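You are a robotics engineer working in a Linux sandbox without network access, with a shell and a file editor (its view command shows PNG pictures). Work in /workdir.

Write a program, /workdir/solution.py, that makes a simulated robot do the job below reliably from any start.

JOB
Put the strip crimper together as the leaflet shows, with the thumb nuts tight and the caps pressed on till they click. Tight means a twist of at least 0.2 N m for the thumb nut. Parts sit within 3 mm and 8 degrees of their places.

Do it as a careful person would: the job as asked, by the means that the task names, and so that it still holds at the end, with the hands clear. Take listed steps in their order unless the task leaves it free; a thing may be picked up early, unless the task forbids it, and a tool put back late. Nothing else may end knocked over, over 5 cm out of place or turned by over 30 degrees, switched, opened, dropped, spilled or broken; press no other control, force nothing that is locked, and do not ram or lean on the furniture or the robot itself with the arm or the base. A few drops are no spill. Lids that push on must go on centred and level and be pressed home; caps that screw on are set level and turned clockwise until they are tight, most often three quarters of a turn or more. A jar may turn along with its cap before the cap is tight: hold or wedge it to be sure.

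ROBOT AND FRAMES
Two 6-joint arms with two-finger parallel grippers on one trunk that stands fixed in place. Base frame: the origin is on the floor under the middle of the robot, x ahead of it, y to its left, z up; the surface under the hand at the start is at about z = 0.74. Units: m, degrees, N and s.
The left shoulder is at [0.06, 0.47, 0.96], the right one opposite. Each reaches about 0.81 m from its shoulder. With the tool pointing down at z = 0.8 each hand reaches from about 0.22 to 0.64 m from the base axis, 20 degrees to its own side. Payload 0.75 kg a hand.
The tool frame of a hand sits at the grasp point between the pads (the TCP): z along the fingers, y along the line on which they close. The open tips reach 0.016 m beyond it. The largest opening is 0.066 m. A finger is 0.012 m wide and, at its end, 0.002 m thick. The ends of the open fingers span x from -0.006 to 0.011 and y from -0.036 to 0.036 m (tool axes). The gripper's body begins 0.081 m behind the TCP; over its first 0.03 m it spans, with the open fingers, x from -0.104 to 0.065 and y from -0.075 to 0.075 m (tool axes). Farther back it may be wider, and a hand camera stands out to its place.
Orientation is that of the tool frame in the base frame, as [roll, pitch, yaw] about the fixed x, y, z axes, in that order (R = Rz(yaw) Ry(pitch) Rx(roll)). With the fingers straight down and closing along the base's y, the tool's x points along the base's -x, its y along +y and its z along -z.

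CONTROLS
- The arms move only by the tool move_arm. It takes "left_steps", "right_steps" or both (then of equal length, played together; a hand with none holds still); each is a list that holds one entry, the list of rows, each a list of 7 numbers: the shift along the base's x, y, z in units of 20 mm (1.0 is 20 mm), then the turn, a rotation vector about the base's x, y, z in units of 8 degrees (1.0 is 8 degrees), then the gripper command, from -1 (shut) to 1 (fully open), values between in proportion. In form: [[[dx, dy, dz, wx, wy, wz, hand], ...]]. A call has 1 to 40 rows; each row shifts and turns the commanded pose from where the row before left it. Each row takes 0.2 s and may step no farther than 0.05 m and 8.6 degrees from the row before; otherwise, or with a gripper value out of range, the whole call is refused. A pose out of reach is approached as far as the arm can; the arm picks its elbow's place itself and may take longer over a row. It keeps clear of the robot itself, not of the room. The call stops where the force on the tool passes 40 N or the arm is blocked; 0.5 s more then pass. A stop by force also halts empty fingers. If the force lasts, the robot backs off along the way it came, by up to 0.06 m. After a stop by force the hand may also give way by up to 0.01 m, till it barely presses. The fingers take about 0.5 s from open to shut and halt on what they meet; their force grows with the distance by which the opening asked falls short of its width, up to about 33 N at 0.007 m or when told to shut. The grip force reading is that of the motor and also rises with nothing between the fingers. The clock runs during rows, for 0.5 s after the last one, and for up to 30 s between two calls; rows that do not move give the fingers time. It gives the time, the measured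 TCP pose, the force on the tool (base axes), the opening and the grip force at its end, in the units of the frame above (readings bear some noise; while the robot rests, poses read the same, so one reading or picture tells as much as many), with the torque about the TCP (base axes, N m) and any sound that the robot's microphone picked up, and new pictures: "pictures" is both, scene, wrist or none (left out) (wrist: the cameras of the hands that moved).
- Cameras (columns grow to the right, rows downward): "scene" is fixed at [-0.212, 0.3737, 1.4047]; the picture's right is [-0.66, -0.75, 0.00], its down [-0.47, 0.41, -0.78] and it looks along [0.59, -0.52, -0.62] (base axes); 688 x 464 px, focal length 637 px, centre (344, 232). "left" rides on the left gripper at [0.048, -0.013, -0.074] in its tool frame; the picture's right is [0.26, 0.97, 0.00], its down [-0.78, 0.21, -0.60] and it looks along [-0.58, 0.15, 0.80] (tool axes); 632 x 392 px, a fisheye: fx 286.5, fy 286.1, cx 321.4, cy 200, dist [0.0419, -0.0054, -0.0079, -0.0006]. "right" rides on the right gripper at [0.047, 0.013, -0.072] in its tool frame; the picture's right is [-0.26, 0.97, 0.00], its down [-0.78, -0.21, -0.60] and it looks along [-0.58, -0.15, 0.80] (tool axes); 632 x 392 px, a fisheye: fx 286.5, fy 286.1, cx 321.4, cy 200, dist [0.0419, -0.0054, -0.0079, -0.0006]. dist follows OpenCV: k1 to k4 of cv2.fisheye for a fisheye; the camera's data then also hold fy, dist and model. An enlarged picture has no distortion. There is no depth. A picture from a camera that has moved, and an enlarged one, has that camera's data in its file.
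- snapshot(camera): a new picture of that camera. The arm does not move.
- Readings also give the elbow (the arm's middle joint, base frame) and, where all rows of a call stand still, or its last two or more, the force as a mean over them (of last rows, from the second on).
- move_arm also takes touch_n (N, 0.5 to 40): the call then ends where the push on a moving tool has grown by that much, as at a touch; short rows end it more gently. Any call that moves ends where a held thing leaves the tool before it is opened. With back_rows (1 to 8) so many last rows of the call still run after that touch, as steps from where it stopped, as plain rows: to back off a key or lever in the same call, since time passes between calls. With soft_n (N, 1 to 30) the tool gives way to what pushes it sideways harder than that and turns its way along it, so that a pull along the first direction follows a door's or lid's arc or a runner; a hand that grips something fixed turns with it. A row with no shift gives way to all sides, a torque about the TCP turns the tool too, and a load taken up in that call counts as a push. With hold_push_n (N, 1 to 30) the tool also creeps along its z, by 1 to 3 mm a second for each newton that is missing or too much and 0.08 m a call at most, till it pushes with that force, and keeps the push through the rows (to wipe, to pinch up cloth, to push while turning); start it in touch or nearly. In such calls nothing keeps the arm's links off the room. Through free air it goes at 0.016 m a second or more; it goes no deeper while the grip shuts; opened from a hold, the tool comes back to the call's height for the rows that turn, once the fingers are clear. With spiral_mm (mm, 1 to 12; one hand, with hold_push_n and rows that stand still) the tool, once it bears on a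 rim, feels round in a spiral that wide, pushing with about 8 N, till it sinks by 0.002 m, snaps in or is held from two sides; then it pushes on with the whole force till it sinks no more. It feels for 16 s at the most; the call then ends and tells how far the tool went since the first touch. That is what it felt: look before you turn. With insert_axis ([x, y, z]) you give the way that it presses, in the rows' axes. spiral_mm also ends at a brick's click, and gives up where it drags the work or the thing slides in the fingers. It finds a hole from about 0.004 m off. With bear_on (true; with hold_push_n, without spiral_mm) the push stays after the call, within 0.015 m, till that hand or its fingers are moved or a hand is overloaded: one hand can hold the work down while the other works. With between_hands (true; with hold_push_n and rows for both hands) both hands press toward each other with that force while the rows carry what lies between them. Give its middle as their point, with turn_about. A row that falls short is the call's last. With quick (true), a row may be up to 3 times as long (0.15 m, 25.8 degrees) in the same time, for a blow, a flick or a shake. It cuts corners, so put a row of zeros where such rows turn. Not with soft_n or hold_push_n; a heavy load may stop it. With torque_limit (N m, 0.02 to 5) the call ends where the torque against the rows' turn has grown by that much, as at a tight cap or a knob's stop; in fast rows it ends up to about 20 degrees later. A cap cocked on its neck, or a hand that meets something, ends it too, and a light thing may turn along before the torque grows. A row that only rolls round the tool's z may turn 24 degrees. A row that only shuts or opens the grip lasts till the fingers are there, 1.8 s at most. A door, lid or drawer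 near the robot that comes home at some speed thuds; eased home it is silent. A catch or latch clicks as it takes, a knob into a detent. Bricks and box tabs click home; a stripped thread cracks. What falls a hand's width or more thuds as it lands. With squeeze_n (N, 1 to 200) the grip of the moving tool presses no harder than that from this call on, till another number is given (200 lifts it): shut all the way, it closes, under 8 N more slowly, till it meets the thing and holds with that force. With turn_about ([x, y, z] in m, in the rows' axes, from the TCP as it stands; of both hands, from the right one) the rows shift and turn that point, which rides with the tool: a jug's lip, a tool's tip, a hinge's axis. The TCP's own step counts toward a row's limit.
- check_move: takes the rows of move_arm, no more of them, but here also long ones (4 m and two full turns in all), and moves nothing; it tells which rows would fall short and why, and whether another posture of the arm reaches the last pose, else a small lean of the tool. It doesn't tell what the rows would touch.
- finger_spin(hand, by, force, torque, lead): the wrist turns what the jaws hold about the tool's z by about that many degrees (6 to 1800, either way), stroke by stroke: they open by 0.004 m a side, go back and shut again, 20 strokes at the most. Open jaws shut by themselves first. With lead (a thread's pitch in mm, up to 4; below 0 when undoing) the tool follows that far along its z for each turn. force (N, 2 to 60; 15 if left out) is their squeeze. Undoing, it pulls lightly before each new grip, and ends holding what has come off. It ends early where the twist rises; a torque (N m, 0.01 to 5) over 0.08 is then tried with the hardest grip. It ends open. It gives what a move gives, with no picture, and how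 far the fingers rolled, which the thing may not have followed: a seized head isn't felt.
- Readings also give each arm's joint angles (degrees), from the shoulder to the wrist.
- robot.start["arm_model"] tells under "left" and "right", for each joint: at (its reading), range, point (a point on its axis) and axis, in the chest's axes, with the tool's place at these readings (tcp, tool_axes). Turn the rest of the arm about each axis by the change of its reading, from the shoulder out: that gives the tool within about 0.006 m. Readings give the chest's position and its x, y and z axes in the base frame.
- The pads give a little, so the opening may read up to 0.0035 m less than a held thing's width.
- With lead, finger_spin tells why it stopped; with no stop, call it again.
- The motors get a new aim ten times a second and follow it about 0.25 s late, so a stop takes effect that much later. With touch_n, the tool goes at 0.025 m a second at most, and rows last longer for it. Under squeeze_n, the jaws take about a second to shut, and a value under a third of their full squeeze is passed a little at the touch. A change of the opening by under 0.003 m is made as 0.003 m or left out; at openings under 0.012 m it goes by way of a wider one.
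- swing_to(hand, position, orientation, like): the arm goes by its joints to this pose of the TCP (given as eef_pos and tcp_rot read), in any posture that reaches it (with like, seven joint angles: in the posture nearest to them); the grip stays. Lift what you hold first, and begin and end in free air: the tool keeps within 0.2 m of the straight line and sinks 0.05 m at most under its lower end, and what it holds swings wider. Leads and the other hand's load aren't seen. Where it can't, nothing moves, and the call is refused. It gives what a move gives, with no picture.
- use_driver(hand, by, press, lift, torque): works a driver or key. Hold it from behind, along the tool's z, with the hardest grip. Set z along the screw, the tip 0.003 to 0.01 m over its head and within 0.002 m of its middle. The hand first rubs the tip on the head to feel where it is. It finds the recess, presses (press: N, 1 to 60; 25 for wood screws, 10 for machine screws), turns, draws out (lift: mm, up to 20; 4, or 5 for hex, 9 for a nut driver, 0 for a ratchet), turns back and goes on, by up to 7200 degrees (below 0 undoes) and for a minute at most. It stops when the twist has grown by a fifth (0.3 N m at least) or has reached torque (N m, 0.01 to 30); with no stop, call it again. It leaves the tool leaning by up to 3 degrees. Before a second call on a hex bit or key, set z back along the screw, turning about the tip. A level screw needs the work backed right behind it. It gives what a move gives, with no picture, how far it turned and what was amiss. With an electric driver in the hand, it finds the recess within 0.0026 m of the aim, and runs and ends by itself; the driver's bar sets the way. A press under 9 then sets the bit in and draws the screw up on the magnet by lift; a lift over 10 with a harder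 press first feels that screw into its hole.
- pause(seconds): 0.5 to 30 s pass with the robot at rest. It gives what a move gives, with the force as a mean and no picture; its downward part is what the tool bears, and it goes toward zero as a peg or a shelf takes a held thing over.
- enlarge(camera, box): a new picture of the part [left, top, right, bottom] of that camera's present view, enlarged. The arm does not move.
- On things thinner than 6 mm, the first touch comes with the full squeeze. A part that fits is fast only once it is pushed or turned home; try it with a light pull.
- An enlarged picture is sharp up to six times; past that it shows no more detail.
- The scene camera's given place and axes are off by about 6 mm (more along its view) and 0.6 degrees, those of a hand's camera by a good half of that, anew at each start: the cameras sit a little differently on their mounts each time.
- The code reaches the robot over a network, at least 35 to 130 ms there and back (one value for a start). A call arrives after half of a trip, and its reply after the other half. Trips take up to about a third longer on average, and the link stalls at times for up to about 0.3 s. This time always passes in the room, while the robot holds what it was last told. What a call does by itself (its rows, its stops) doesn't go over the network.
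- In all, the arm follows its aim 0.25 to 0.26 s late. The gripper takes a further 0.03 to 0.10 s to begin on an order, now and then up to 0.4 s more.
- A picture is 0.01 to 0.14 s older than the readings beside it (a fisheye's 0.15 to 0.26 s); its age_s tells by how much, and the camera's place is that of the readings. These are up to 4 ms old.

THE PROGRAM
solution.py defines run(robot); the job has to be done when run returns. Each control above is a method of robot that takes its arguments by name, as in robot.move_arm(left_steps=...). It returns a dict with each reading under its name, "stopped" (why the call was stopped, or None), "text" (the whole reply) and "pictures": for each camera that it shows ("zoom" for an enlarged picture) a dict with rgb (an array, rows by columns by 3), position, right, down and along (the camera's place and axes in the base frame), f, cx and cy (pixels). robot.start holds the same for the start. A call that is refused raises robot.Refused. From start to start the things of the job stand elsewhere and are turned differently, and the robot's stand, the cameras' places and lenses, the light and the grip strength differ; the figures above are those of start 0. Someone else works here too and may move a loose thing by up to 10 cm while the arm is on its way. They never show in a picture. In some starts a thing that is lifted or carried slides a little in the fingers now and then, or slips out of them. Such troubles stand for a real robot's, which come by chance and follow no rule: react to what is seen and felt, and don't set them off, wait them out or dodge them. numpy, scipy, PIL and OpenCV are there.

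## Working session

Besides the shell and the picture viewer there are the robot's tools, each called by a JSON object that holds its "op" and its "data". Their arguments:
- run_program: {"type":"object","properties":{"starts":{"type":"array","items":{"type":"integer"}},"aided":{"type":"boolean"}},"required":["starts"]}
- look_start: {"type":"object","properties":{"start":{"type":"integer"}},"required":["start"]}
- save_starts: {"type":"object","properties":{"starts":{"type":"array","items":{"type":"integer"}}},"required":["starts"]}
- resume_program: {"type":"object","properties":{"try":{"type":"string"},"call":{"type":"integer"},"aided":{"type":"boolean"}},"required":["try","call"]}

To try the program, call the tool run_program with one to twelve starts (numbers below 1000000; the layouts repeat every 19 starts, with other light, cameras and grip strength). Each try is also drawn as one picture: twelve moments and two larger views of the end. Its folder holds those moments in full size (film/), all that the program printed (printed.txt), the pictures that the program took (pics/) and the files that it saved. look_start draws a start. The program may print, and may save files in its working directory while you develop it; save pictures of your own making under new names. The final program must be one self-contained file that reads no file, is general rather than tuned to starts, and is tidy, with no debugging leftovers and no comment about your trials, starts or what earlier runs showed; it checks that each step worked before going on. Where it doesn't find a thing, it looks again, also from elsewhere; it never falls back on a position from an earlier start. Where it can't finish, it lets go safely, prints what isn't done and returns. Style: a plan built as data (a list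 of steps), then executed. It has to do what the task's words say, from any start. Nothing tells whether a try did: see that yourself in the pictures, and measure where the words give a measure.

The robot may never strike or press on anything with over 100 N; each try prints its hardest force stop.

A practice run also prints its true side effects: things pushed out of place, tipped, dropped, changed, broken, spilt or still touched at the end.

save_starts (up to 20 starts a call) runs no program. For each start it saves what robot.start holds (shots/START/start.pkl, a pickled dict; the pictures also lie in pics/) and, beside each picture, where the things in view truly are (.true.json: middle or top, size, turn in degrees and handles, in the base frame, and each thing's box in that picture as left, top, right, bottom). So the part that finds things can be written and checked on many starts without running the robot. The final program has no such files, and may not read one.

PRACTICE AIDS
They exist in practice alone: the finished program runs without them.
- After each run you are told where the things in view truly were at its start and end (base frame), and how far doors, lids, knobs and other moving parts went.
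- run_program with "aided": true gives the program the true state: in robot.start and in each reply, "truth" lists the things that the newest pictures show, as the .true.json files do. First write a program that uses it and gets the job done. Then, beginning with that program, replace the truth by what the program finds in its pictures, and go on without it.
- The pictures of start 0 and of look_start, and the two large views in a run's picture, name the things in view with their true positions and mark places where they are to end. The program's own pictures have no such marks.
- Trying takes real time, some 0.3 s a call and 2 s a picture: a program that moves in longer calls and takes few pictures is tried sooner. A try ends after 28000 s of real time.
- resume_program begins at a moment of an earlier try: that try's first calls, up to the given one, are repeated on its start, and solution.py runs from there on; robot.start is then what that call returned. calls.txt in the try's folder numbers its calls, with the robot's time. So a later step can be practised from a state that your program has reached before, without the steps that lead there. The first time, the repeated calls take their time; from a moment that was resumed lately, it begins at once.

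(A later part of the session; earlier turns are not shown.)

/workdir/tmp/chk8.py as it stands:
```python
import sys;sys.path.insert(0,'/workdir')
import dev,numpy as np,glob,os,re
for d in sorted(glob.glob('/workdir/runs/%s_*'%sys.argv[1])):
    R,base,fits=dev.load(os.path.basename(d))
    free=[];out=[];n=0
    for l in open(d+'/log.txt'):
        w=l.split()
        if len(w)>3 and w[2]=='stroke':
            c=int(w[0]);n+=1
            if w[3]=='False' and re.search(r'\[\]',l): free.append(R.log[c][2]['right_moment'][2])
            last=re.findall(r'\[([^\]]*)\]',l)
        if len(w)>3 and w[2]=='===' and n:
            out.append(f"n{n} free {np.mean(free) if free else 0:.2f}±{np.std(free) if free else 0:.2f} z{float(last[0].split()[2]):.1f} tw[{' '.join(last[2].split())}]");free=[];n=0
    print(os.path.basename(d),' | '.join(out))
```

{"op": "run_program", "data": {"starts": [406,409,412,413,414,415,416,417,418,419,420,421]}}

```text
start 406: the program ran to its end; ended at 1423 s after 1138 calls; force stops 0; side effects: none; picture: runs/034_start406/film.png
truly, at the start (base frame, m): crimper base middle [0.381, -0.215, 0.784], turned 157.0 degrees; steel bush middle [0.486, -0.04, 0.761], turned -95.0 degrees; bronze collar middle [0.337, -0.028, 0.748], turned -95.0 degrees; spacer sleeve middle [0.371, 0.049, 0.761], turned 68.0 degrees; guide roller middle [0.445, 0.139, 0.759], turned 75.0 degrees; bronze collar middle [0.347, -0.396, 0.748], turned -90.0 degrees; spacer sleeve middle [0.347, -0.448, 0.761], turned -90.0 degrees; guide roller middle [0.309, -0.483, 0.759], turned -19.0 degrees; plain fluted roller middle [0.412, -0.024, 0.756], turned -95.0 degrees; driving roller middle [0.414, -0.406, 0.767], turned -90.0 degrees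; bridge plate middle [0.502, -0.476, 0.756], turned -90.0 degrees; turning knob middle [0.414, -0.486, 0.754], turned -90.0 degrees; guide cap middle [0.431, 0.049, 0.75], turned -122.0 degrees; guide cap middle [0.436, -0.642, 0.746], turned 3.0 degrees; thumb nut middle [0.359, 0.248, 0.747], turned 11.0 degrees; thumb nut middle [0.297, 0.259, 0.747], turned 85.0 degrees
truly, at the end (base frame, m): crimper base middle [0.379, -0.217, 0.784], turned 158.0 degrees; steel bush middle [0.391, -0.246, 0.773], turned -168.0 degrees; bronze collar middle [0.35, -0.229, 0.76], turned -167.0 degrees; spacer sleeve middle [0.299, -0.208, 0.773], turned 35.0 degrees; guide roller middle [0.372, -0.173, 0.771], turned 51.0 degrees; spacer sleeve middle [0.443, -0.267, 0.773], turned -92.0 degrees; guide roller middle [0.415, -0.191, 0.771], turned 21.0 degrees; plain fluted roller middle [0.391, -0.246, 0.777], turned -143.0 degrees; driving roller middle [0.351, -0.229, 0.788], turned -112.0 degrees; bridge plate middle [0.371, -0.237, 0.793], turned 158.0 degrees; turning knob middle [0.35, -0.229, 0.81], turned -112.0 degrees; guide cap middle [0.372, -0.173, 0.793], turned -136.0 degrees; guide cap middle [0.415, -0.191, 0.793], turned 71.0 degrees; thumb nut middle [0.443, -0.267, 0.804], turned -114.0 degrees; thumb nut middle [0.299, -0.207, 0.804], turned -29.0 degrees; thumb nut middle [0.391, -0.246, 0.804], turned 81.0 degrees
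The strip crimper is assembled.

start 409: the program ran to its end; ended at 1434 s after 1133 calls; force stops 0; side effects: none; picture: runs/034_start409/film.png
truly, at the start (base frame, m): crimper base middle [0.445, -0.19, 0.784], turned 17.0 degrees; steel bush middle [0.513, -0.025, 0.761], turned -88.0 degrees; bronze collar middle [0.363, -0.031, 0.748], turned -88.0 degrees; spacer sleeve middle [0.438, 0.071, 0.761], turned -91.0 degrees; guide roller middle [0.291, 0.214, 0.755], turned -83.0 degrees; bronze collar middle [0.365, -0.382, 0.748], turned -90.0 degrees; spacer sleeve middle [0.365, -0.434, 0.761], turned -90.0 degrees; guide roller middle [0.312, -0.669, 0.755], turned -178.0 degrees; plain fluted roller middle [0.438, -0.018, 0.756], turned -88.0 degrees; driving roller middle [0.432, -0.393, 0.767], turned -90.0 degrees; bridge plate middle [0.52, -0.463, 0.756], turned -90.0 degrees; turning knob middle [0.432, -0.473, 0.754], turned -90.0 degrees; guide cap middle [0.319, 0.048, 0.75], turned -45.0 degrees; guide cap middle [0.337, -0.602, 0.746], turned -114.0 degrees; thumb nut middle [0.455, 0.269, 0.747], turned -22.0 degrees; thumb nut middle [0.371, 0.242, 0.747], turned 12.0 degrees
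truly, at the end (base frame, m): crimper base middle [0.443, -0.193, 0.784], turned 18.0 degrees; bronze collar middle [0.457, -0.165, 0.76], turned -101.0 degrees; spacer sleeve middle [0.511, -0.148, 0.773], turned -154.0 degrees; guide roller middle [0.478, -0.221, 0.771], turned 165.0 degrees; bronze collar middle [0.416, -0.179, 0.76], turned -92.0 degrees; spacer sleeve middle [0.362, -0.197, 0.773], turned -33.0 degrees; guide roller middle [0.433, -0.236, 0.771], turned -120.0 degrees; plain fluted roller middle [0.416, -0.178, 0.777], turned -92.0 degrees; driving roller middle [0.457, -0.165, 0.788], turned -62.0 degrees; bridge plate middle [0.437, -0.172, 0.793], turned 18.0 degrees; turning knob middle [0.457, -0.165, 0.81], turned -62.0 degrees; guide cap middle [0.478, -0.222, 0.793], turned -75.0 degrees; guide cap middle [0.433, -0.236, 0.793], turned -55.0 degrees; thumb nut middle [0.511, -0.147, 0.804], turned -124.0 degrees; thumb nut middle [0.362, -0.196, 0.804], turned -66.0 degrees; thumb nut middle [0.416, -0.179, 0.804], turned -136.0 degrees
The strip crimper is assembled.

start 412: the program ran to its end; ended at 1438 s after 1162 calls; force stops 0; side effects: none; picture: runs/034_start412/film.png
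truly, at the start (base frame, m): crimper base middle [0.404, -0.116, 0.784], turned 24.0 degrees; steel bush middle [0.505, 0.085, 0.761], turned -90.0 degrees; bronze collar middle [0.355, 0.085, 0.748], turned -90.0 degrees; spacer sleeve middle [0.315, 0.142, 0.761], turned -2.0 degrees; guide roller middle [0.288, 0.202, 0.755], turned 92.0 degrees; bronze collar middle [0.333, -0.286, 0.748], turned -90.0 degrees; spacer sleeve middle [0.332, -0.338, 0.761], turned -90.0 degrees; guide roller middle [0.313, -0.387, 0.759], turned 27.0 degrees; plain fluted roller middle [0.43, 0.095, 0.756], turned -90.0 degrees; driving roller middle [0.4, -0.296, 0.767], turned -90.0 degrees; bridge plate middle [0.487, -0.367, 0.756], turned -90.0 degrees; turning knob middle [0.479, -0.54, 0.75], turned -12.0 degrees; guide cap middle [0.333, 0.204, 0.75], turned -62.0 degrees; guide cap middle [0.409, -0.449, 0.75], turned -28.0 degrees; thumb nut middle [0.448, 0.186, 0.751], turned 60.0 degrees; thumb nut middle [0.356, 0.245, 0.751], turned -109.0 degrees
truly, at the end (base frame, m): crimper base middle [0.398, -0.122, 0.784], turned 25.0 degrees; steel bush middle [0.369, -0.111, 0.773], turned -120.0 degrees; bronze collar middle [0.408, -0.093, 0.76], turned -131.0 degrees; spacer sleeve middle [0.459, -0.068, 0.773], turned -27.0 degrees; guide roller middle [0.435, -0.145, 0.771], turned -12.0 degrees; bronze collar middle [0.369, -0.111, 0.76], turned -94.0 degrees; spacer sleeve middle [0.318, -0.135, 0.773], turned -45.0 degrees; guide roller middle [0.393, -0.166, 0.771], turned 42.0 degrees; plain fluted roller middle [0.369, -0.11, 0.777], turned -104.0 degrees; driving roller middle [0.408, -0.093, 0.788], turned -75.0 degrees; bridge plate middle [0.388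, -0.102, 0.793], turned 26.0 degrees; turning knob middle [0.408, -0.092, 0.81], turned 167.0 degrees; guide cap middle [0.435, -0.146, 0.793], turned -127.0 degrees; guide cap middle [0.393, -0.166, 0.793], turned -15.0 degrees; thumb nut middle [0.369, -0.111, 0.804], turned -3.0 degrees; thumb nut middle [0.318, -0.135, 0.804], turned 176.0 degrees
The strip crimper is assembled.

start 413: the program ran to its end; ended at 1434 s after 1161 calls; force stops 0; side effects: none; picture: runs/034_start413/film.png
truly, at the start (base frame, m): crimper base middle [0.375, -0.159, 0.784], turned 21.0 degrees; steel bush middle [0.455, 0.035, 0.761], turned -90.0 degrees; bronze collar middle [0.305, 0.035, 0.748], turned -90.0 degrees; spacer sleeve middle [0.274, 0.173, 0.761], turned 116.0 degrees; guide roller middle [0.358, 0.172, 0.759], turned -56.0 degrees; bronze collar middle [0.292, -0.338, 0.748], turned -88.0 degrees; spacer sleeve middle [0.294, -0.39, 0.761], turned -88.0 degrees; guide roller middle [0.394, -0.446, 0.759], turned 65.0 degrees; plain fluted roller middle [0.38, 0.045, 0.756], turned -90.0 degrees; driving roller middle [0.359, -0.345, 0.767], turned -88.0 degrees; bridge plate middle [0.45, -0.412, 0.756], turned -88.0 degrees; turning knob middle [0.318, -0.63, 0.75], turned 69.0 degrees; guide cap middle [0.396, 0.099, 0.75], turned -119.0 degrees; guide cap middle [0.33, -0.508, 0.75], turned -43.0 degrees; thumb nut middle [0.354, 0.12, 0.751], turned -180.0 degrees; thumb nut middle [0.391, 0.278, 0.747], turned -92.0 degrees
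truly, at the end (base frame, m): crimper base middle [0.374, -0.159, 0.784], turned 22.0 degrees; steel bush middle [0.346, -0.146, 0.773], turned -106.0 degrees; bronze collar middle [0.386, -0.13, 0.76], turned -127.0 degrees; spacer sleeve middle [0.439, -0.11, 0.773], turned 99.0 degrees; guide roller middle [0.41, -0.186, 0.771], turned -164.0 degrees; bronze collar middle [0.346, -0.146, 0.76], turned -95.0 degrees; spacer sleeve middle [0.294, -0.167, 0.773], turned -25.0 degrees; guide roller middle [0.367, -0.203, 0.771], turned 77.0 degrees; plain fluted roller middle [0.347, -0.146, 0.777], turned -88.0 degrees; driving roller middle [0.386, -0.131, 0.788], turned -59.0 degrees; bridge plate middle [0.367, -0.139, 0.793], turned 22.0 degrees; turning knob middle [0.387, -0.131, 0.81], turned 121.0 degrees; guide cap middle [0.41, -0.186, 0.793], turned 176.0 degrees; guide cap middle [0.367, -0.203, 0.793], turned -21.0 degrees; thumb nut middle [0.346, -0.146, 0.804], turned 134.0 degrees; thumb nut middle [0.439, -0.11, 0.804], turned 169.0 degrees
The strip crimper is assembled.

start 414: the program ran to its end; ended at 1680 s after 1396 calls; force stops 0; side effects: none; picture: runs/034_start414/film.png
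truly, at the start (base frame, m): crimper base middle [0.369, -0.214, 0.784], turned -5.0 degrees; steel bush middle [0.522, -0.028, 0.761], turned -87.0 degrees; bronze collar middle [0.372, -0.036, 0.748], turned -87.0 degrees; spacer sleeve middle [0.397, 0.14, 0.761], turned -91.0 degrees; guide roller middle [0.381, 0.036, 0.759], turned 34.0 degrees; bronze collar middle [0.34, -0.379, 0.748], turned -88.0 degrees; spacer sleeve middle [0.341, -0.431, 0.761], turned -88.0 degrees; guide roller middle [0.306, -0.465, 0.759], turned 128.0 degrees; plain fluted roller middle [0.446, -0.022, 0.756], turned -87.0 degrees; driving roller middle [0.407, -0.387, 0.767], turned -88.0 degrees; bridge plate middle [0.497, -0.454, 0.756], turned -88.0 degrees; turning knob middle [0.409, -0.467, 0.754], turned -88.0 degrees; guide cap middle [0.345, 0.203, 0.746], turned 66.0 degrees; guide cap middle [0.392, -0.545, 0.75], turned -64.0 degrees; thumb nut middle [0.345, 0.124, 0.751], turned -164.0 degrees; thumb nut middle [0.435, 0.155, 0.751], turned -10.0 degrees
truly, at the end (base frame, m): crimper base middle [0.369, -0.215, 0.784], turned -4.0 degrees; bronze collar middle [0.392, -0.195, 0.76], turned -141.0 degrees; spacer sleeve middle [0.448, -0.199, 0.773], turned -144.0 degrees; guide roller middle [0.39, -0.254, 0.771], turned -57.0 degrees; bronze collar middle [0.349, -0.191, 0.76], turned -111.0 degrees; spacer sleeve middle [0.293, -0.187, 0.773], turned 8.0 degrees; guide roller middle [0.342, -0.251, 0.771], turned 120.0 degrees; plain fluted roller middle [0.35, -0.191, 0.777], turned -114.0 degrees; driving roller middle [0.392, -0.194, 0.788], turned -84.0 degrees; bridge plate middle [0.37, -0.193, 0.793], turned -4.0 degrees; turning knob middle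 [0.393, -0.194, 0.81], turned -84.0 degrees; guide cap middle [0.389, -0.254, 0.793], turned -15.0 degrees; guide cap middle [0.343, -0.251, 0.793], turned -58.0 degrees; thumb nut middle [0.349, -0.191, 0.804], turned 119.0 degrees; thumb nut middle [0.448, -0.199, 0.804], turned -105.0 degrees; thumb nut middle [0.293, -0.187, 0.804], turned -162.0 degrees
The strip crimper is assembled.

start 415: the program ran to its end; ended at 1226 s after 1007 calls; force stops 0; side effects: none; picture: runs/034_start415/film.png
truly, at the start (base frame, m): crimper base middle [0.446, -0.309, 0.784], turned 103.0 degrees; steel bush middle [0.491, -0.123, 0.761], turned -90.0 degrees; bronze collar middle [0.341, -0.124, 0.748], turned -90.0 degrees; spacer sleeve middle [0.377, 0.03, 0.761], turned -41.0 degrees; guide roller middle [0.312, 0.0, 0.759], turned 102.0 degrees; bronze collar middle [0.355, -0.495, 0.748], turned -90.0 degrees; spacer sleeve middle [0.355, -0.547, 0.761], turned -90.0 degrees; guide roller middle [0.38, -0.622, 0.759], turned 86.0 degrees; plain fluted roller middle [0.415, -0.113, 0.756], turned -90.0 degrees; driving roller middle [0.422, -0.505, 0.767], turned -90.0 degrees; bridge plate middle [0.51, -0.575, 0.756], turned -90.0 degrees; turning knob middle [0.341, -0.741, 0.75], turned -173.0 degrees; guide cap middle [0.447, 0.151, 0.746], turned 126.0 degrees; guide cap middle [0.518, -0.736, 0.746], turned -168.0 degrees; thumb nut middle [0.39, -0.049, 0.751], turned -93.0 degrees; thumb nut middle [0.302, -0.043, 0.751], turned -13.0 degrees
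truly, at the end (base frame, m): crimper base middle [0.443, -0.311, 0.784], turned 104.0 degrees; bronze collar middle [0.417, -0.295, 0.76], turned -35.0 degrees; spacer sleeve middle [0.403, -0.241, 0.773], turned -6.0 degrees; guide roller middle [0.486, -0.324, 0.771], turned 48.0 degrees; bronze collar middle [0.427, -0.337, 0.76], turned -155.0 degrees; spacer sleeve middle [0.441, -0.391, 0.773], turned -115.0 degrees; guide roller middle [0.475, -0.278, 0.771], turned 120.0 degrees; plain fluted roller middle [0.428, -0.337, 0.777], turned 175.0 degrees; driving roller middle [0.416, -0.295, 0.788], turned 4.0 degrees; bridge plate middle [0.421, -0.316, 0.793], turned 104.0 degrees; turning knob middle [0.416, -0.295, 0.81], turned -116.0 degrees; guide cap middle [0.474, -0.279, 0.793], turned 71.0 degrees; guide cap middle [0.486, -0.324, 0.793], turned -83.0 degrees; thumb nut middle [0.441, -0.392, 0.804], turned 111.0 degrees; thumb nut middle [0.427, -0.337, 0.804], turned 78.0 degrees; thumb nut middle [0.403, -0.24, 0.804], turned 176.0 degrees
The strip crimper is assembled.

start 416: the program ran to its end; ended at 1389 s after 1106 calls; force stops 0; side effects: none; picture: runs/034_start416/film.png
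truly, at the start (base frame, m): crimper base middle [0.393, -0.213, 0.784], turned 128.0 degrees; steel bush middle [0.518, -0.016, 0.761], turned -89.0 degrees; bronze collar middle [0.368, -0.018, 0.748], turned -89.0 degrees; spacer sleeve middle [0.339, 0.266, 0.757], turned -2.0 degrees; guide roller middle [0.346, 0.215, 0.755], turned 52.0 degrees; bronze collar middle [0.355, -0.395, 0.748], turned -90.0 degrees; spacer sleeve middle [0.355, -0.447, 0.761], turned -90.0 degrees; guide roller middle [0.311, -0.634, 0.755], turned -28.0 degrees; plain fluted roller middle [0.442, -0.007, 0.756], turned -89.0 degrees; driving roller middle [0.422, -0.405, 0.767], turned -90.0 degrees; bridge plate middle [0.51, -0.475, 0.756], turned -90.0 degrees; turning knob middle [0.343, -0.564, 0.754], turned 78.0 degrees; guide cap middle [0.422, 0.072, 0.75], turned 2.0 degrees; guide cap middle [0.412, -0.615, 0.746], turned -35.0 degrees; thumb nut middle [0.271, 0.235, 0.747], turned -4.0 degrees; thumb nut middle [0.333, 0.151, 0.751], turned -20.0 degrees
truly, at the end (base frame, m): crimper base middle [0.391, -0.216, 0.784], turned 128.0 degrees; bronze collar middle [0.36, -0.212, 0.76], turned -12.0 degrees; spacer sleeve middle [0.325, -0.168, 0.773], turned 26.0 degrees; guide roller middle [0.406, -0.174, 0.771], turned 9.0 degrees; bronze collar middle [0.387, -0.246, 0.76], turned -152.0 degrees; guide roller middle [0.436, -0.211, 0.771], turned 39.0 degrees; plain fluted roller middle [0.386, -0.247, 0.777], turned -162.0 degrees; driving roller middle [0.36, -0.212, 0.788], turned 8.0 degrees; bridge plate middle [0.374, -0.229, 0.793], turned 128.0 degrees; turning knob middle [0.36, -0.212, 0.81], turned -172.0 degrees; guide cap middle [0.406,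 -0.174, 0.793], turned -20.0 degrees; thumb nut middle [0.325, -0.168, 0.804], turned 32.0 degrees; thumb nut middle [0.387, -0.246, 0.804], turned -177.0 degrees; axle cap middle [0.36, -0.212, 0.828], turned -152.0 degrees; cream roller tray middle [0.429, -0.474, 0.746], turned -90.0 degrees; napkin middle [0.606, 0.408, 0.76], its own corners [[0.575, 0.503, 0.741], [0.564, 0.431, 0.748], [0.603, 0.277, 0.741], [0.649, 0.49, 0.741]], 29% lying open
The strip crimper is assembled.

start 417: the program ran to its end; ended at 1727 s after 1482 calls; force stops 0; side effects: none; picture: runs/034_start417/film.png
truly, at the start (base frame, m): crimper base middle [0.462, -0.208, 0.784], turned 158.0 degrees; steel bush middle [0.505, -0.015, 0.761], turned -90.0 degrees; bronze collar middle [0.355, -0.015, 0.748], turned -90.0 degrees; spacer sleeve middle [0.336, 0.248, 0.757], turned 78.0 degrees; guide roller middle [0.316, 0.14, 0.759], turned -145.0 degrees; bronze collar middle [0.355, -0.387, 0.748], turned -90.0 degrees; spacer sleeve middle [0.355, -0.439, 0.761], turned -90.0 degrees; guide roller middle [0.52, -0.624, 0.755], turned -13.0 degrees; plain fluted roller middle [0.43, -0.005, 0.756], turned -90.0 degrees; driving roller middle [0.422, -0.397, 0.767], turned -90.0 degrees; bridge plate middle [0.51, -0.468, 0.756], turned -90.0 degrees; turning knob middle [0.422, -0.477, 0.754], turned -90.0 degrees; guide cap middle [0.393, 0.126, 0.75], turned -157.0 degrees; guide cap middle [0.327, -0.484, 0.75], turned 12.0 degrees; thumb nut middle [0.455, 0.052, 0.751], turned -49.0 degrees; thumb nut middle [0.398, 0.064, 0.751], turned 88.0 degrees
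truly, at the end (base frame, m): crimper base middle [0.458, -0.214, 0.784], turned 155.0 degrees; bronze collar middle [0.428, -0.224, 0.76], turned -161.0 degrees; spacer sleeve middle [0.377, -0.2, 0.773], turned 22.0 degrees; guide roller middle [0.453, -0.17, 0.771], turned 179.0 degrees; guide roller middle [0.495, -0.19, 0.771], turned 30.0 degrees; plain fluted roller middle [0.468, -0.242, 0.777], turned -145.0 degrees; driving roller middle [0.428, -0.224, 0.788], turned -116.0 degrees; bridge plate middle [0.449, -0.234, 0.793], turned 155.0 degrees; turning knob middle [0.429, -0.224, 0.81], turned -115.0 degrees; guide cap middle [0.453, -0.17, 0.793], turned -147.0 degrees; guide cap middle [0.495, -0.19, 0.793], turned 44.0 degrees; thumb nut middle [0.519, -0.267, 0.804], turned 159.0 degrees; thumb nut middle [0.468, -0.243, 0.804], turned -20.0 degrees; thumb nut middle [0.378, -0.2, 0.804], turned -29.0 degrees; axle cap middle [0.429, -0.224, 0.828], turned -78.0 degrees; cream roller tray middle [0.43, -0.467, 0.746], turned -90.0 degrees
The strip crimper is assembled.

start 418: the program ran to its end; ended at 1489 s after 1265 calls; force stops 0; side effects: none; picture: runs/034_start418/film.png
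truly, at the start (base frame, m): crimper base middle [0.406, -0.259, 0.784], turned 20.0 degrees; steel bush middle [0.455, -0.065, 0.761], turned -90.0 degrees; bronze collar middle [0.305, -0.065, 0.748], turned -90.0 degrees; spacer sleeve middle [0.348, 0.04, 0.761], turned -151.0 degrees; guide roller middle [0.344, 0.198, 0.755], turned 31.0 degrees; bronze collar middle [0.305, -0.445, 0.748], turned -90.0 degrees; spacer sleeve middle [0.305, -0.497, 0.761], turned -90.0 degrees; guide roller middle [0.271, -0.604, 0.759], turned -167.0 degrees; plain fluted roller middle [0.38, -0.055, 0.756], turned -90.0 degrees; driving roller middle [0.372, -0.455, 0.767], turned -90.0 degrees; bridge plate middle [0.46, -0.525, 0.756], turned -90.0 degrees; turning knob middle [0.365, -0.593, 0.754], turned -17.0 degrees; guide cap middle [0.261, 0.039, 0.75], turned -29.0 degrees; guide cap middle [0.313, -0.681, 0.746], turned 174.0 degrees; thumb nut middle [0.291, 0.193, 0.747], turned 144.0 degrees; thumb nut middle [0.401, 0.002, 0.751], turned -63.0 degrees
truly, at the end (base frame, m): crimper base middle [0.405, -0.259, 0.784], turned 20.0 degrees; steel bush middle [0.377, -0.246, 0.773], turned -91.0 degrees; bronze collar middle [0.418, -0.231, 0.76], turned -131.0 degrees; spacer sleeve middle [0.471, -0.213, 0.773], turned -161.0 degrees; guide roller middle [0.44, -0.287, 0.771], turned -69.0 degrees; spacer sleeve middle [0.324, -0.265, 0.773], turned -20.0 degrees; guide roller middle [0.396, -0.303, 0.771], turned -107.0 degrees; plain fluted roller middle [0.378, -0.246, 0.777], turned -101.0 degrees; driving roller middle [0.418, -0.232, 0.788], turned -70.0 degrees; bridge plate middle [0.398, -0.239, 0.793], turned 20.0 degrees; turning knob middle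 [0.419, -0.231, 0.81], turned 50.0 degrees; guide cap middle [0.44, -0.287, 0.793], turned -40.0 degrees; guide cap middle [0.396, -0.303, 0.793], turned -136.0 degrees; thumb nut middle [0.471, -0.212, 0.804], turned 55.0 degrees; thumb nut middle [0.377, -0.246, 0.804], turned -117.0 degrees; thumb nut middle [0.324, -0.265, 0.804], turned -175.0 degrees
The strip crimper is assembled.

start 419: the program ran to its end; ended at 2668 s after 1906 calls; force stops 0; side effects: none; picture: runs/034_start419/film.png
truly, at the start (base frame, m): crimper base middle [0.381, -0.162, 0.784], turned -135.0 degrees; steel bush middle [0.502, 0.034, 0.761], turned -89.0 degrees; bronze collar middle [0.352, 0.032, 0.748], turned -89.0 degrees; spacer sleeve middle [0.316, 0.199, 0.761], turned -167.0 degrees; guide roller middle [0.311, 0.129, 0.759], turned 145.0 degrees; bronze collar middle [0.355, -0.345, 0.748], turned -90.0 degrees; spacer sleeve middle [0.355, -0.397, 0.761], turned -90.0 degrees; guide roller middle [0.32, -0.526, 0.759], turned -74.0 degrees; plain fluted roller middle [0.427, 0.043, 0.756], turned -89.0 degrees; driving roller middle [0.422, -0.355, 0.767], turned -90.0 degrees; bridge plate middle [0.51, -0.425, 0.756], turned -90.0 degrees; turning knob middle [0.414, -0.445, 0.754], turned -48.0 degrees; guide cap middle [0.388, 0.107, 0.75], turned 68.0 degrees; guide cap middle [0.41, -0.507, 0.75], turned -131.0 degrees; thumb nut middle [0.385, 0.159, 0.751], turned 11.0 degrees; thumb nut middle [0.319, 0.28, 0.747], turned 73.0 degrees
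truly, at the end (base frame, m): crimper base middle [0.381, -0.166, 0.784], turned -137.0 degrees; bronze collar middle [0.38, -0.197, 0.76], turned -139.0 degrees; spacer sleeve middle [0.338, -0.235, 0.773], turned 125.0 degrees; guide roller middle [0.338, -0.155, 0.771], turned 169.0 degrees; bronze collar middle [0.412, -0.168, 0.76], turned -67.0 degrees; spacer sleeve middle [0.454, -0.13, 0.773], turned -71.0 degrees; guide roller middle [0.373, -0.122, 0.771], turned 18.0 degrees; plain fluted roller middle [0.412, -0.168, 0.777], turned -138.0 degrees; driving roller middle [0.38, -0.197, 0.788], turned -67.0 degrees; bridge plate middle [0.396, -0.183, 0.793], turned -137.0 degrees; turning knob middle [0.38, -0.198, 0.81], turned -7.0 degrees; guide cap middle [0.338, -0.154, 0.793], turned 61.0 degrees; guide cap middle [0.373, -0.123, 0.793], turned -47.0 degrees; thumb nut middle [0.412, -0.168, 0.804], turned -48.0 degrees; thumb nut middle [0.339, -0.235, 0.804], turned -109.0 degrees; thumb nut middle [0.454, -0.13, 0.804], turned -133.0 degrees
The strip crimper is assembled.

start 420: the program ran to its end; ended at 1652 s after 1306 calls; force stops 0; side effects: none; picture: runs/034_start420/film.png
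truly, at the start (base frame, m): crimper base middle [0.486, -0.121, 0.784], turned -22.0 degrees; steel bush middle [0.566, 0.067, 0.761], turned -84.0 degrees; bronze collar middle [0.417, 0.052, 0.748], turned -84.0 degrees; spacer sleeve middle [0.307, 0.207, 0.757], turned -126.0 degrees; guide roller middle [0.484, 0.248, 0.759], turned 102.0 degrees; bronze collar middle [0.405, -0.295, 0.748], turned -90.0 degrees; spacer sleeve middle [0.405, -0.347, 0.761], turned -90.0 degrees; guide roller middle [0.371, -0.517, 0.755], turned -84.0 degrees; plain fluted roller middle [0.49, 0.069, 0.756], turned -84.0 degrees; driving roller middle [0.472, -0.305, 0.767], turned -90.0 degrees; bridge plate middle [0.56, -0.375, 0.756], turned -90.0 degrees; turning knob middle [0.472, -0.385, 0.754], turned -90.0 degrees; guide cap middle [0.463, 0.356, 0.746], turned 178.0 degrees; guide cap middle [0.469, -0.434, 0.75], turned 161.0 degrees; thumb nut middle [0.393, 0.243, 0.751], turned -160.0 degrees; thumb nut middle [0.422, 0.143, 0.751], turned 72.0 degrees
truly, at the end (base frame, m): crimper base middle [0.438, -0.151, 0.784], turned -25.0 degrees; bronze collar middle [0.468, -0.14, 0.76], turned -170.0 degrees; spacer sleeve middle [0.518, -0.164, 0.773], turned 169.0 degrees; guide roller middle [0.443, -0.195, 0.771], turned 26.0 degrees; spacer sleeve middle [0.378, -0.097, 0.773], turned -36.0 degrees; guide roller middle [0.401, -0.175, 0.771], turned -90.0 degrees; plain fluted roller middle [0.429, -0.121, 0.777], turned -166.0 degrees; driving roller middle [0.468, -0.14, 0.788], turned -114.0 degrees; bridge plate middle [0.448, -0.131, 0.793], turned -25.0 degrees; turning knob middle [0.468, -0.141, 0.81], turned -114.0 degrees; guide cap middle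 [0.444, -0.195, 0.793], turned 43.0 degrees; guide cap middle [0.401, -0.175, 0.793], turned 86.0 degrees; thumb nut middle [0.518, -0.164, 0.804], turned 78.0 degrees; thumb nut middle [0.428, -0.122, 0.804], turned -39.0 degrees; thumb nut middle [0.377, -0.098, 0.804], turned 128.0 degrees; axle cap middle [0.468, -0.14, 0.828], turned -69.0 degrees
The strip crimper is assembled.

start 421: the program ran to its end; ended at 1553 s after 1279 calls; force stops 0; side effects: none; picture: runs/034_start421/film.png
truly, at the start (base frame, m): crimper base middle [0.435, -0.254, 0.784], turned -56.0 degrees; steel bush middle [0.555, -0.065, 0.761], turned -90.0 degrees; bronze collar middle [0.405, -0.065, 0.748], turned -90.0 degrees; spacer sleeve middle [0.31, 0.035, 0.757], turned 145.0 degrees; guide roller middle [0.308, 0.079, 0.755], turned -166.0 degrees; bronze collar middle [0.405, -0.445, 0.748], turned -90.0 degrees; spacer sleeve middle [0.405, -0.497, 0.761], turned -90.0 degrees; guide roller middle [0.366, -0.596, 0.759], turned -15.0 degrees; plain fluted roller middle [0.48, -0.055, 0.756], turned -90.0 degrees; driving roller middle [0.472, -0.455, 0.767], turned -90.0 degrees; bridge plate middle [0.56, -0.525, 0.756], turned -90.0 degrees; turning knob middle [0.472, -0.535, 0.754], turned -90.0 degrees; guide cap middle [0.321, 0.18, 0.746], turned 46.0 degrees; guide cap middle [0.381, -0.541, 0.75], turned -36.0 degrees; thumb nut middle [0.419, 0.106, 0.751], turned 176.0 degrees; thumb nut middle [0.419, 0.045, 0.751], turned -7.0 degrees
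truly, at the end (base frame, m): crimper base middle [0.432, -0.256, 0.784], turned -55.0 degrees; bronze collar middle [0.463, -0.262, 0.76], turned 174.0 degrees; spacer sleeve middle [0.494, -0.307, 0.773], turned 78.0 degrees; guide roller middle [0.415, -0.297, 0.771], turned 128.0 degrees; spacer sleeve middle [0.406, -0.179, 0.773], turned -5.0 degrees; guide roller middle [0.387, -0.259, 0.771], turned -30.0 degrees; plain fluted roller middle [0.437, -0.225, 0.777], turned -55.0 degrees; driving roller middle [0.463, -0.261, 0.788], turned -125.0 degrees; bridge plate middle [0.45, -0.244, 0.793], turned -55.0 degrees; turning knob middle [0.463, -0.261, 0.81], turned -5.0 degrees; guide cap middle [0.414, -0.297, 0.793], turned -68.0 degrees; guide cap middle [0.387, -0.258, 0.793], turned -50.0 degrees; thumb nut middle [0.405, -0.179, 0.804], turned -157.0 degrees; thumb nut middle [0.438, -0.225, 0.804], turned 17.0 degrees; thumb nut middle [0.495, -0.307, 0.804], turned -72.0 degrees; axle cap middle [0.463, -0.261, 0.828], turned -40.0 degrees
The strip crimper is assembled.
```

```bash
cd /workdir; grep -E "TROUBLE|gone|held\?|Traceback|heard thud|turn up" runs/034_*/log.txt | sed 's#runs/034_start##; s#/log.txt##' | cut -c1-150; python3 tmp/chk8.py 034
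```

```text
406:190 249s  TROUBLE the right arm was stopped: stopped in row 5 (right hand): the held thing left the tool; the commanded pose is now the measured o
406:760 930s  TROUBLE the thumb nut is not where it was
406:765 935s  gone thumb nut [0.303 0.256 0.748]
406:767 937s  gone thumb nut [0.303 0.256 0.748]
409:867 1104s  TROUBLE the thumb nut is not in its place
412:234 303s  TROUBLE the bronze collar is not where it was
412:239 308s  gone bronze collar [0.354 0.085 0.746]
412:241 310s  gone bronze collar [0.354 0.085 0.746]
414:1067 1304s  TROUBLE the right arm was stopped: stopped in row 4 (right hand): the held thing left the tool; the commanded pose is now the measured
415:933 1144s  TROUBLE the thumb nut is not in its place
416:235 305s  TROUBLE the plain roller is not where it was
416:247 318s  gone plain roller [0.446 0.001 0.756]
416:249 320s  gone plain roller [0.446 0.001 0.756]
417:229 288s  TROUBLE the bronze collar is not where it was
417:240 301s  gone bronze collar [ 0.353 -0.018  0.746]
417:242 303s  gone bronze collar [ 0.353 -0.018  0.746]
417:1085 1293s  TROUBLE the thumb nut is not in its place
418:221 273s  TROUBLE the right arm was stopped: stopped in row 5 (right hand): the held thing left the tool; the commanded pose is now the measured o
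418:876 1041s  TROUBLE the thumb nut is not where it was
418:887 1052s  gone thumb nut [0.292 0.022 0.752]
418:889 1055s  gone thumb nut [0.292 0.022 0.752]
419:243 321s  TROUBLE the right arm was stopped: stopped in row 5 (right hand): the held thing left the tool; the commanded pose is now the measured o
419:254 331s  gone bronze collar [ 0.337 -0.05   0.746]
419:258 333s  gone bronze collar [ 0.337 -0.05   0.746]
419:934 1170s  TROUBLE the thumb nut is not in its place
419:955 1199s  TROUBLE the left arm was stopped: stopped in row 5 (left hand): the held thing left the tool; the commanded pose is now the measured on
419:960 1202s  gone thumb nut [0.327 0.281 0.749]
419:963 1207s  gone thumb nut [0.327 0.281 0.749]
419:976 1230s  turn up 99 yaw -105 lean 45 cost 0.0
419:998 1272s  turn up 90 yaw 45 lean -15 cost 0.0
419:1015 1302s  turn up 90 yaw 30 lean -15 cost 0.0
419:1032 1329s  turn up 90 yaw 30 lean -15 cost 0.0
419:1050 1358s  turn up 90 yaw 30 lean -15 cost 0.0
419:1067 1386s  turn up 90 yaw 30 lean -15 cost 0.0
419:1084 1414s  turn up 90 yaw 30 lean -15 cost 0.0
419:1090 1424s  TROUBLE the thumb nut stays out of reach
419:1110 1453s  turn up 90 yaw 45 lean -15 cost 0.0
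419:1128 1482s  turn up 90 yaw 45 lean -10 cost 0.0
419:1146 1510s  turn up 90 yaw 45 lean -15 cost 0.0
419:1164 1538s  turn up 90 yaw 45 lean -15 cost 0.0
419:1181 1566s  TROUBLE the right arm was stopped: stopped in row 4 (right hand): the held thing left the tool; the commanded pose is now the measured
419:1201 1596s  turn up 90 yaw 45 lean -10 cost 0.0
419:1218 1624s  turn up 90 yaw 45 lean -15 cost 0.0
419:1236 1652s  turn up 91 yaw 45 lean -15 cost 0.0
419:1254 1681s  turn up 90 yaw 45 lean -15 cost 0.0
419:1271 1709s  turn up 90 yaw 30 lean -15 cost 0.0
419:1288 1737s  turn up 90 yaw 30 lean -15 cost 0.0
419:1305 1765s  turn up 90 yaw 30 lean -15 cost 0.0
419:1311 1775s  TROUBLE the thumb nut stays out of reach
419:1332 1807s  turn up 90 yaw 30 lean -15 cost 0.0
419:1350 1836s  turn up 90 yaw 30 lean -15 cost 0.0
419:1367 1863s  turn up 90 yaw 30 lean -15 cost 0.0
419:1385 1892s  turn up 90 yaw 30 lean -15 cost 0.0
419:1402 1920s  turn up 90 yaw 30 lean -15 cost 0.0
419:1419 1948s  turn up 90 yaw 30 lean -15 cost 0.0
419:1438 1978s  turn up 91 yaw 30 lean -15 cost 0.0
419:1444 1988s  TROUBLE the thumb nut stays out of reach
419:1465 2018s  turn up 90 yaw 30 lean -15 cost 0.0
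419:1482 2046s  turn up 90 yaw 30 lean -15 cost 0.0
419:1499 2072s  turn up 90 yaw 45 lean -15 cost 0.0
419:1518 2100s  turn up 90 yaw 45 lean -15 cost 0.0
419:1537 2129s  turn up 90 yaw 45 lean -20 cost 0.0
419:1555 2157s  turn up 91 yaw 45 lean -20 cost 0.0
419:1573 2185s  turn up 90 yaw 0 lean -20 cost 0.0
419:1579 2196s  TROUBLE the thumb nut stays out of reach
419:1600 2229s  turn up 92 yaw 0 lean -20 cost 0.0
419:1617 2258s  turn up 91 yaw -60 lean -25 cost 0.0
419:1634 2292s  turn up 90 yaw -60 lean -35 cost 0.0
419:1651 2324s  turn up 90 yaw -60 lean -35 cost 0.0
419:1669 2358s  turn up 89 yaw -90 lean -35 cost 0.0
419:1686 2389s  turn up 24 yaw 135 lean 45 cost 0.0
420:1226 1559s  TROUBLE the thumb nut is not in its place
034_start406 n10 free 0.02±0.04 z40.8 tw[0.27 0.35] | n9 free 0.02±0.04 z41.2 tw[0.34] | n9 free 0.06±0.04 z42.0 tw[0.36]
034_start409 n9 free 0.03±0.04 z40.5 tw[0.35] | n9 free 0.07±0.06 z41.2 tw[0.34] | n9 free 0.04±0.02 z41.0 tw[0.35]
034_start412 n9 free 0.08±0.04 z41.2 tw[0.36] | n9 free 0.05±0.04 z41.7 tw[0.35] | n9 free 0.03±0.03 z41.1 tw[0.35]
034_start413 n9 free 0.02±0.04 z40.3 tw[0.34] | n9 free 0.05±0.06 z40.5 tw[0.33] | n9 free 0.04±0.04 z41.5 tw[0.34]
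034_start414 n13 free 0.02±0.05 z40.5 tw[0.21 0.27 0.23 0.24 0.24] | n11 free 0.03±0.03 z40.9 tw[0.27 0.27 0.3] | n12 free 0.02±0.04 z40.7 tw[0.25 0.25 0.24 0.27]
034_start415 n9 free 0.00±0.03 z40.3 tw[0.34] | n9 free -0.03±0.03 z41.1 tw[0.35] | n9 free 0.05±0.04 z41.0 tw[0.37]
034_start416 n10 free 0.09±0.06 z40.8 tw[0.3 0.35] | n9 free 0.05±0.05 z41.4 tw[0.37] | n9 free 0.01±0.04 z40.9 tw[0.36]
034_start417 n10 free 0.04±0.04 z40.4 tw[0.32 0.34] | n12 free 0.03±0.03 z41.9 tw[0.25 0.28 0.25 0.27] | n14 free 0.02±0.04 z41.3 tw[0.22 0.21 0.2 0.23 0.2 0.26]
034_start418 n10 free 0.03±0.06 z41.4 tw[0.27 0.33] | n9 free 0.04±0.08 z41.5 tw[0.36] | n12 free 0.01±0.03 z41.3 tw[0.24 0.24 0.27 0.24]
034_start419 n9 free 0.04±0.04 z40.5 tw[0.34] | n9 free 0.06±0.04 z40.4 tw[0.34] | n9 free 0.01±0.05 z40.3 tw[0.35]
034_start420 n10 free 0.03±0.03 z40.0 tw[0.32 0.31] | n9 free 0.04±0.03 z41.3 tw[0.34] | n9 free 0.00±0.04 z40.3 tw[0.34]
034_start421 n10 free 0.01±0.02 z40.7 tw[0.33 0.29] | n11 free 0.01±0.05 z40.5 tw[0.31 0.31 0.26] | n10 free 0.01±0.04 z40.9 tw[0.33 0.32]
```

View /workdir/runs/034_start419/film.png

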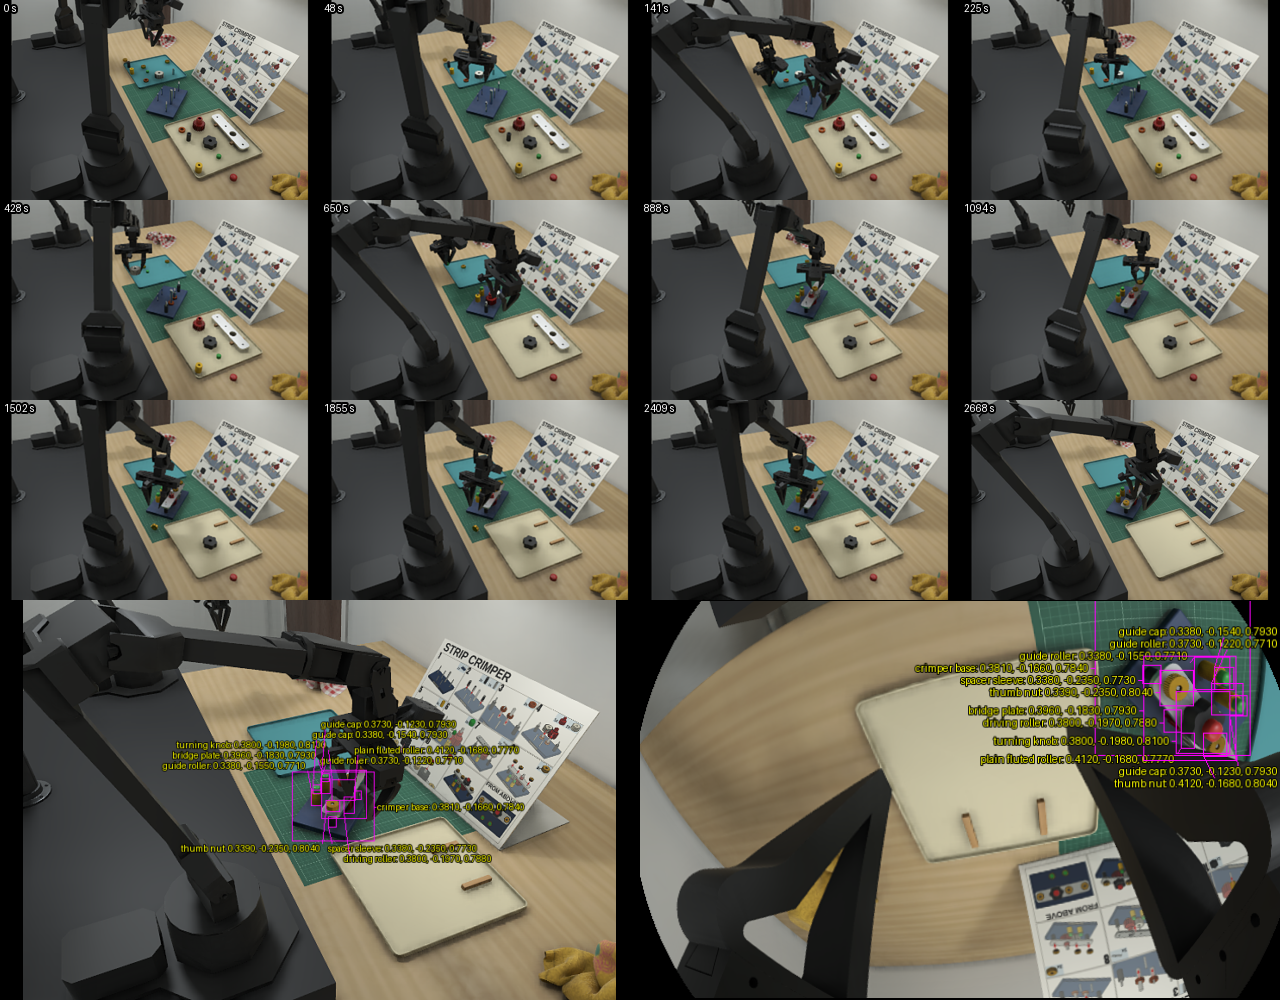

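```bash
cd /workdir && grep -vE "follow|place|down \[" runs/034_start419/log.txt | awk '$1>=950 && $1<=1050' | cut -c1-190; echo ...; grep -vE "follow|place|down \[" runs/034_start419/log.txt | awk '$1>=1560 && $1<=1700' | grep -E "spot|roomy|grasp|turn up"| cut -c1-150
```

```text
953 1196s  shut [-0.1 -0.2 -0.6] opening 0.0244 33.1
955 1199s  TROUBLE the left arm was stopped: stopped in row 5 (left hand): the held thing left the tool; the commanded pose is now the measured one
957 1201s  far 0.528
960 1202s  lies thumb nut [0.246 0.29  0.737] 0:1.00 31:0.59 33:0.40 36:0.45 34:0.53 90:0.26 88:0.40 89:0.33 91:0.33 180:0.84
960 1202s  gone thumb nut [0.327 0.281 0.749]
963 1207s  lies thumb nut [0.246 0.29  0.74 ] 0:1.00 37:0.50 34:0.58 30:0.47 35:0.53 89:0.34 92:0.35 89:0.41 90:0.42 180:1.00
963 1207s  gone thumb nut [0.327 0.281 0.749]
966 1212s  lies thumb nut [0.246 0.288 0.739] 0:1.00 35:0.50 32:0.59 32:0.53 34:0.52 89:0.33 92:0.38 94:0.39 86:0.34 180:1.00
966 1212s  spot [0.275 0.032 0.74 ] 0.8
966 1212s  roomy [ 0.32  -0.053  0.74 ] 1.5
966 1212s  grasp thumb nut left yaw -43 lean -35 tumbled cost 7.2
969 1221s  close 1 [ 0.1  0.7 -1.3]
975 1228s  shut [-1.  -0.6 -0.9] opening 0.0248 32.6
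976 1230s  turn up 99 yaw -105 lean 45 cost 0.0
980 1241s  laid [ 0.  -0.8  0.2] [-2.   4.   4.8]
987 1253s  lies thumb nut [ 0.323 -0.051  0.742] 1:0.55 38:0.62 36:0.61 37:0.54 35:0.58 89:0.53 90:0.59 90:1.00 90:0.63 178:0.55
987 1253s  spot [ 0.32  -0.053  0.74 ] 0.0
987 1253s  roomy [ 0.275 -0.288  0.74 ] 0.5
987 1253s  grasp thumb nut right yaw 74 lean -15 tumbled cost 4.3
991 1264s  close 1 [ 0.5  0.  -0.3]
997 1271s  shut [-0.  -0.9 -0.3] opening 0.0248 33.3
998 1272s  turn up 90 yaw 45 lean -15 cost 0.0
1002 1282s  laid [-2.3 -0.6 -0.3] [-0.3 -1.   9. ]
1008 1287s  lies thumb nut [ 0.272 -0.288  0.742] 1:0.59 40:0.62 36:0.56 35:0.52 34:0.56 90:0.72 90:0.56 90:1.00 88:0.78 177:0.56
1008 1287s  spot [ 0.275 -0.29   0.74 ] 0.0
1008 1287s  roomy [ 0.275 -0.29   0.74 ] 0.0
1008 1287s  grasp thumb nut right yaw 45 lean -15 tumbled cost 4.1
1011 1295s  close 1 [ 0.4  0.1 -1. ]
1014 1300s  shut [-0.5 -0.   0.4] opening 0.0244 33.1
1015 1302s  turn up 90 yaw 30 lean -15 cost 0.0
1019 1309s  laid [ 0.   0.8 -0.7] [ 3.7  2.6 11.8]
1025 1315s  lies thumb nut [ 0.274 -0.289  0.742] 2:0.46 39:0.62 38:0.47 33:0.48 36:0.52 91:0.82 90:0.55 90:1.00 88:0.74 179:0.56
1025 1315s  spot [ 0.275 -0.29   0.74 ] 0.0
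1025 1315s  roomy [ 0.275 -0.29   0.74 ] 0.0
1025 1315s  grasp thumb nut right yaw 30 lean -15 tumbled cost 4.0
1028 1323s  close 1 [-0.   0.  -0.1]
1031 1328s  shut [-0.4  0.  -0.4] opening 0.0244 33.1
1032 1329s  turn up 90 yaw 30 lean -15 cost 0.0
1036 1337s  laid [ 0.4  0.1 -0.4] [-6.3 -5.2  6. ]
1042 1342s  lies thumb nut [ 0.275 -0.288  0.742] 2:0.52 39:0.49 38:0.56 38:0.47 35:0.59 90:0.87 92:0.62 90:1.00 88:0.76 177:0.56
1042 1342s  spot [ 0.275 -0.289  0.74 ] 0.0
1042 1342s  roomy [ 0.275 -0.289  0.74 ] 0.0
1042 1342s  grasp thumb nut right yaw 31 lean -15 tumbled cost 3.9
1045 1351s  close 1 [ 0.4 -0.4 -0.1]
1049 1357s  shut [-0.9  0.3 -0.9] opening 0.0244 32.8
1050 1358s  turn up 90 yaw 30 lean -15 cost 0.0
...
1565 2170s  spot [ 0.275 -0.3    0.74 ] 0.0
1565 2170s  roomy [ 0.275 -0.3    0.74 ] 0.0
1565 2170s  grasp thumb nut right yaw 44 lean -20 tumbled cost 4.0
1573 2185s  turn up 90 yaw 0 lean -20 cost 0.0
1593 2214s  spot [ 0.275 -0.3    0.74 ] 0.0
1593 2214s  roomy [ 0.275 -0.3    0.74 ] 0.0
1593 2214s  grasp thumb nut right yaw 0 lean -20 tumbled cost 3.9
1600 2229s  turn up 92 yaw 0 lean -20 cost 0.0
1610 2243s  spot [ 0.275 -0.295  0.74 ] 0.0
1610 2243s  roomy [ 0.275 -0.295  0.74 ] 0.0
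1610 2243s  grasp thumb nut right yaw 4 lean -25 tumbled cost 4.3
1617 2258s  turn up 91 yaw -60 lean -25 cost 0.0
1627 2275s  spot [ 0.275 -0.3    0.74 ] 0.0
1627 2275s  roomy [ 0.275 -0.3    0.74 ] 0.0
1627 2275s  grasp thumb nut right yaw -60 lean -35 tumbled cost 3.6
1634 2292s  turn up 90 yaw -60 lean -35 cost 0.0
1644 2308s  spot [ 0.275 -0.3    0.74 ] 0.0
1644 2308s  roomy [ 0.275 -0.3    0.74 ] 0.0
1644 2308s  grasp thumb nut right yaw -63 lean -35 tumbled cost 3.9
1651 2324s  turn up 90 yaw -60 lean -35 cost 0.0
1661 2340s  spot [ 0.275 -0.3    0.74 ] 0.0
1661 2340s  roomy [ 0.275 -0.3    0.74 ] 0.0
1661 2340s  grasp thumb nut right yaw -57 lean -35 tumbled cost 4.1
1669 2358s  turn up 89 yaw -90 lean -35 cost 0.0
1679 2374s  spot [ 0.275 -0.3    0.74 ] 0.0
1679 2374s  roomy [ 0.275 -0.3    0.74 ] 0.0
1679 2374s  grasp thumb nut right yaw 88 lean -20 tumbled cost 2.5
1686 2389s  turn up 24 yaw 135 lean 45 cost 0.0
1696 2409s  grasp thumb nut right yaw 34 lean 0  cost 0.0
```

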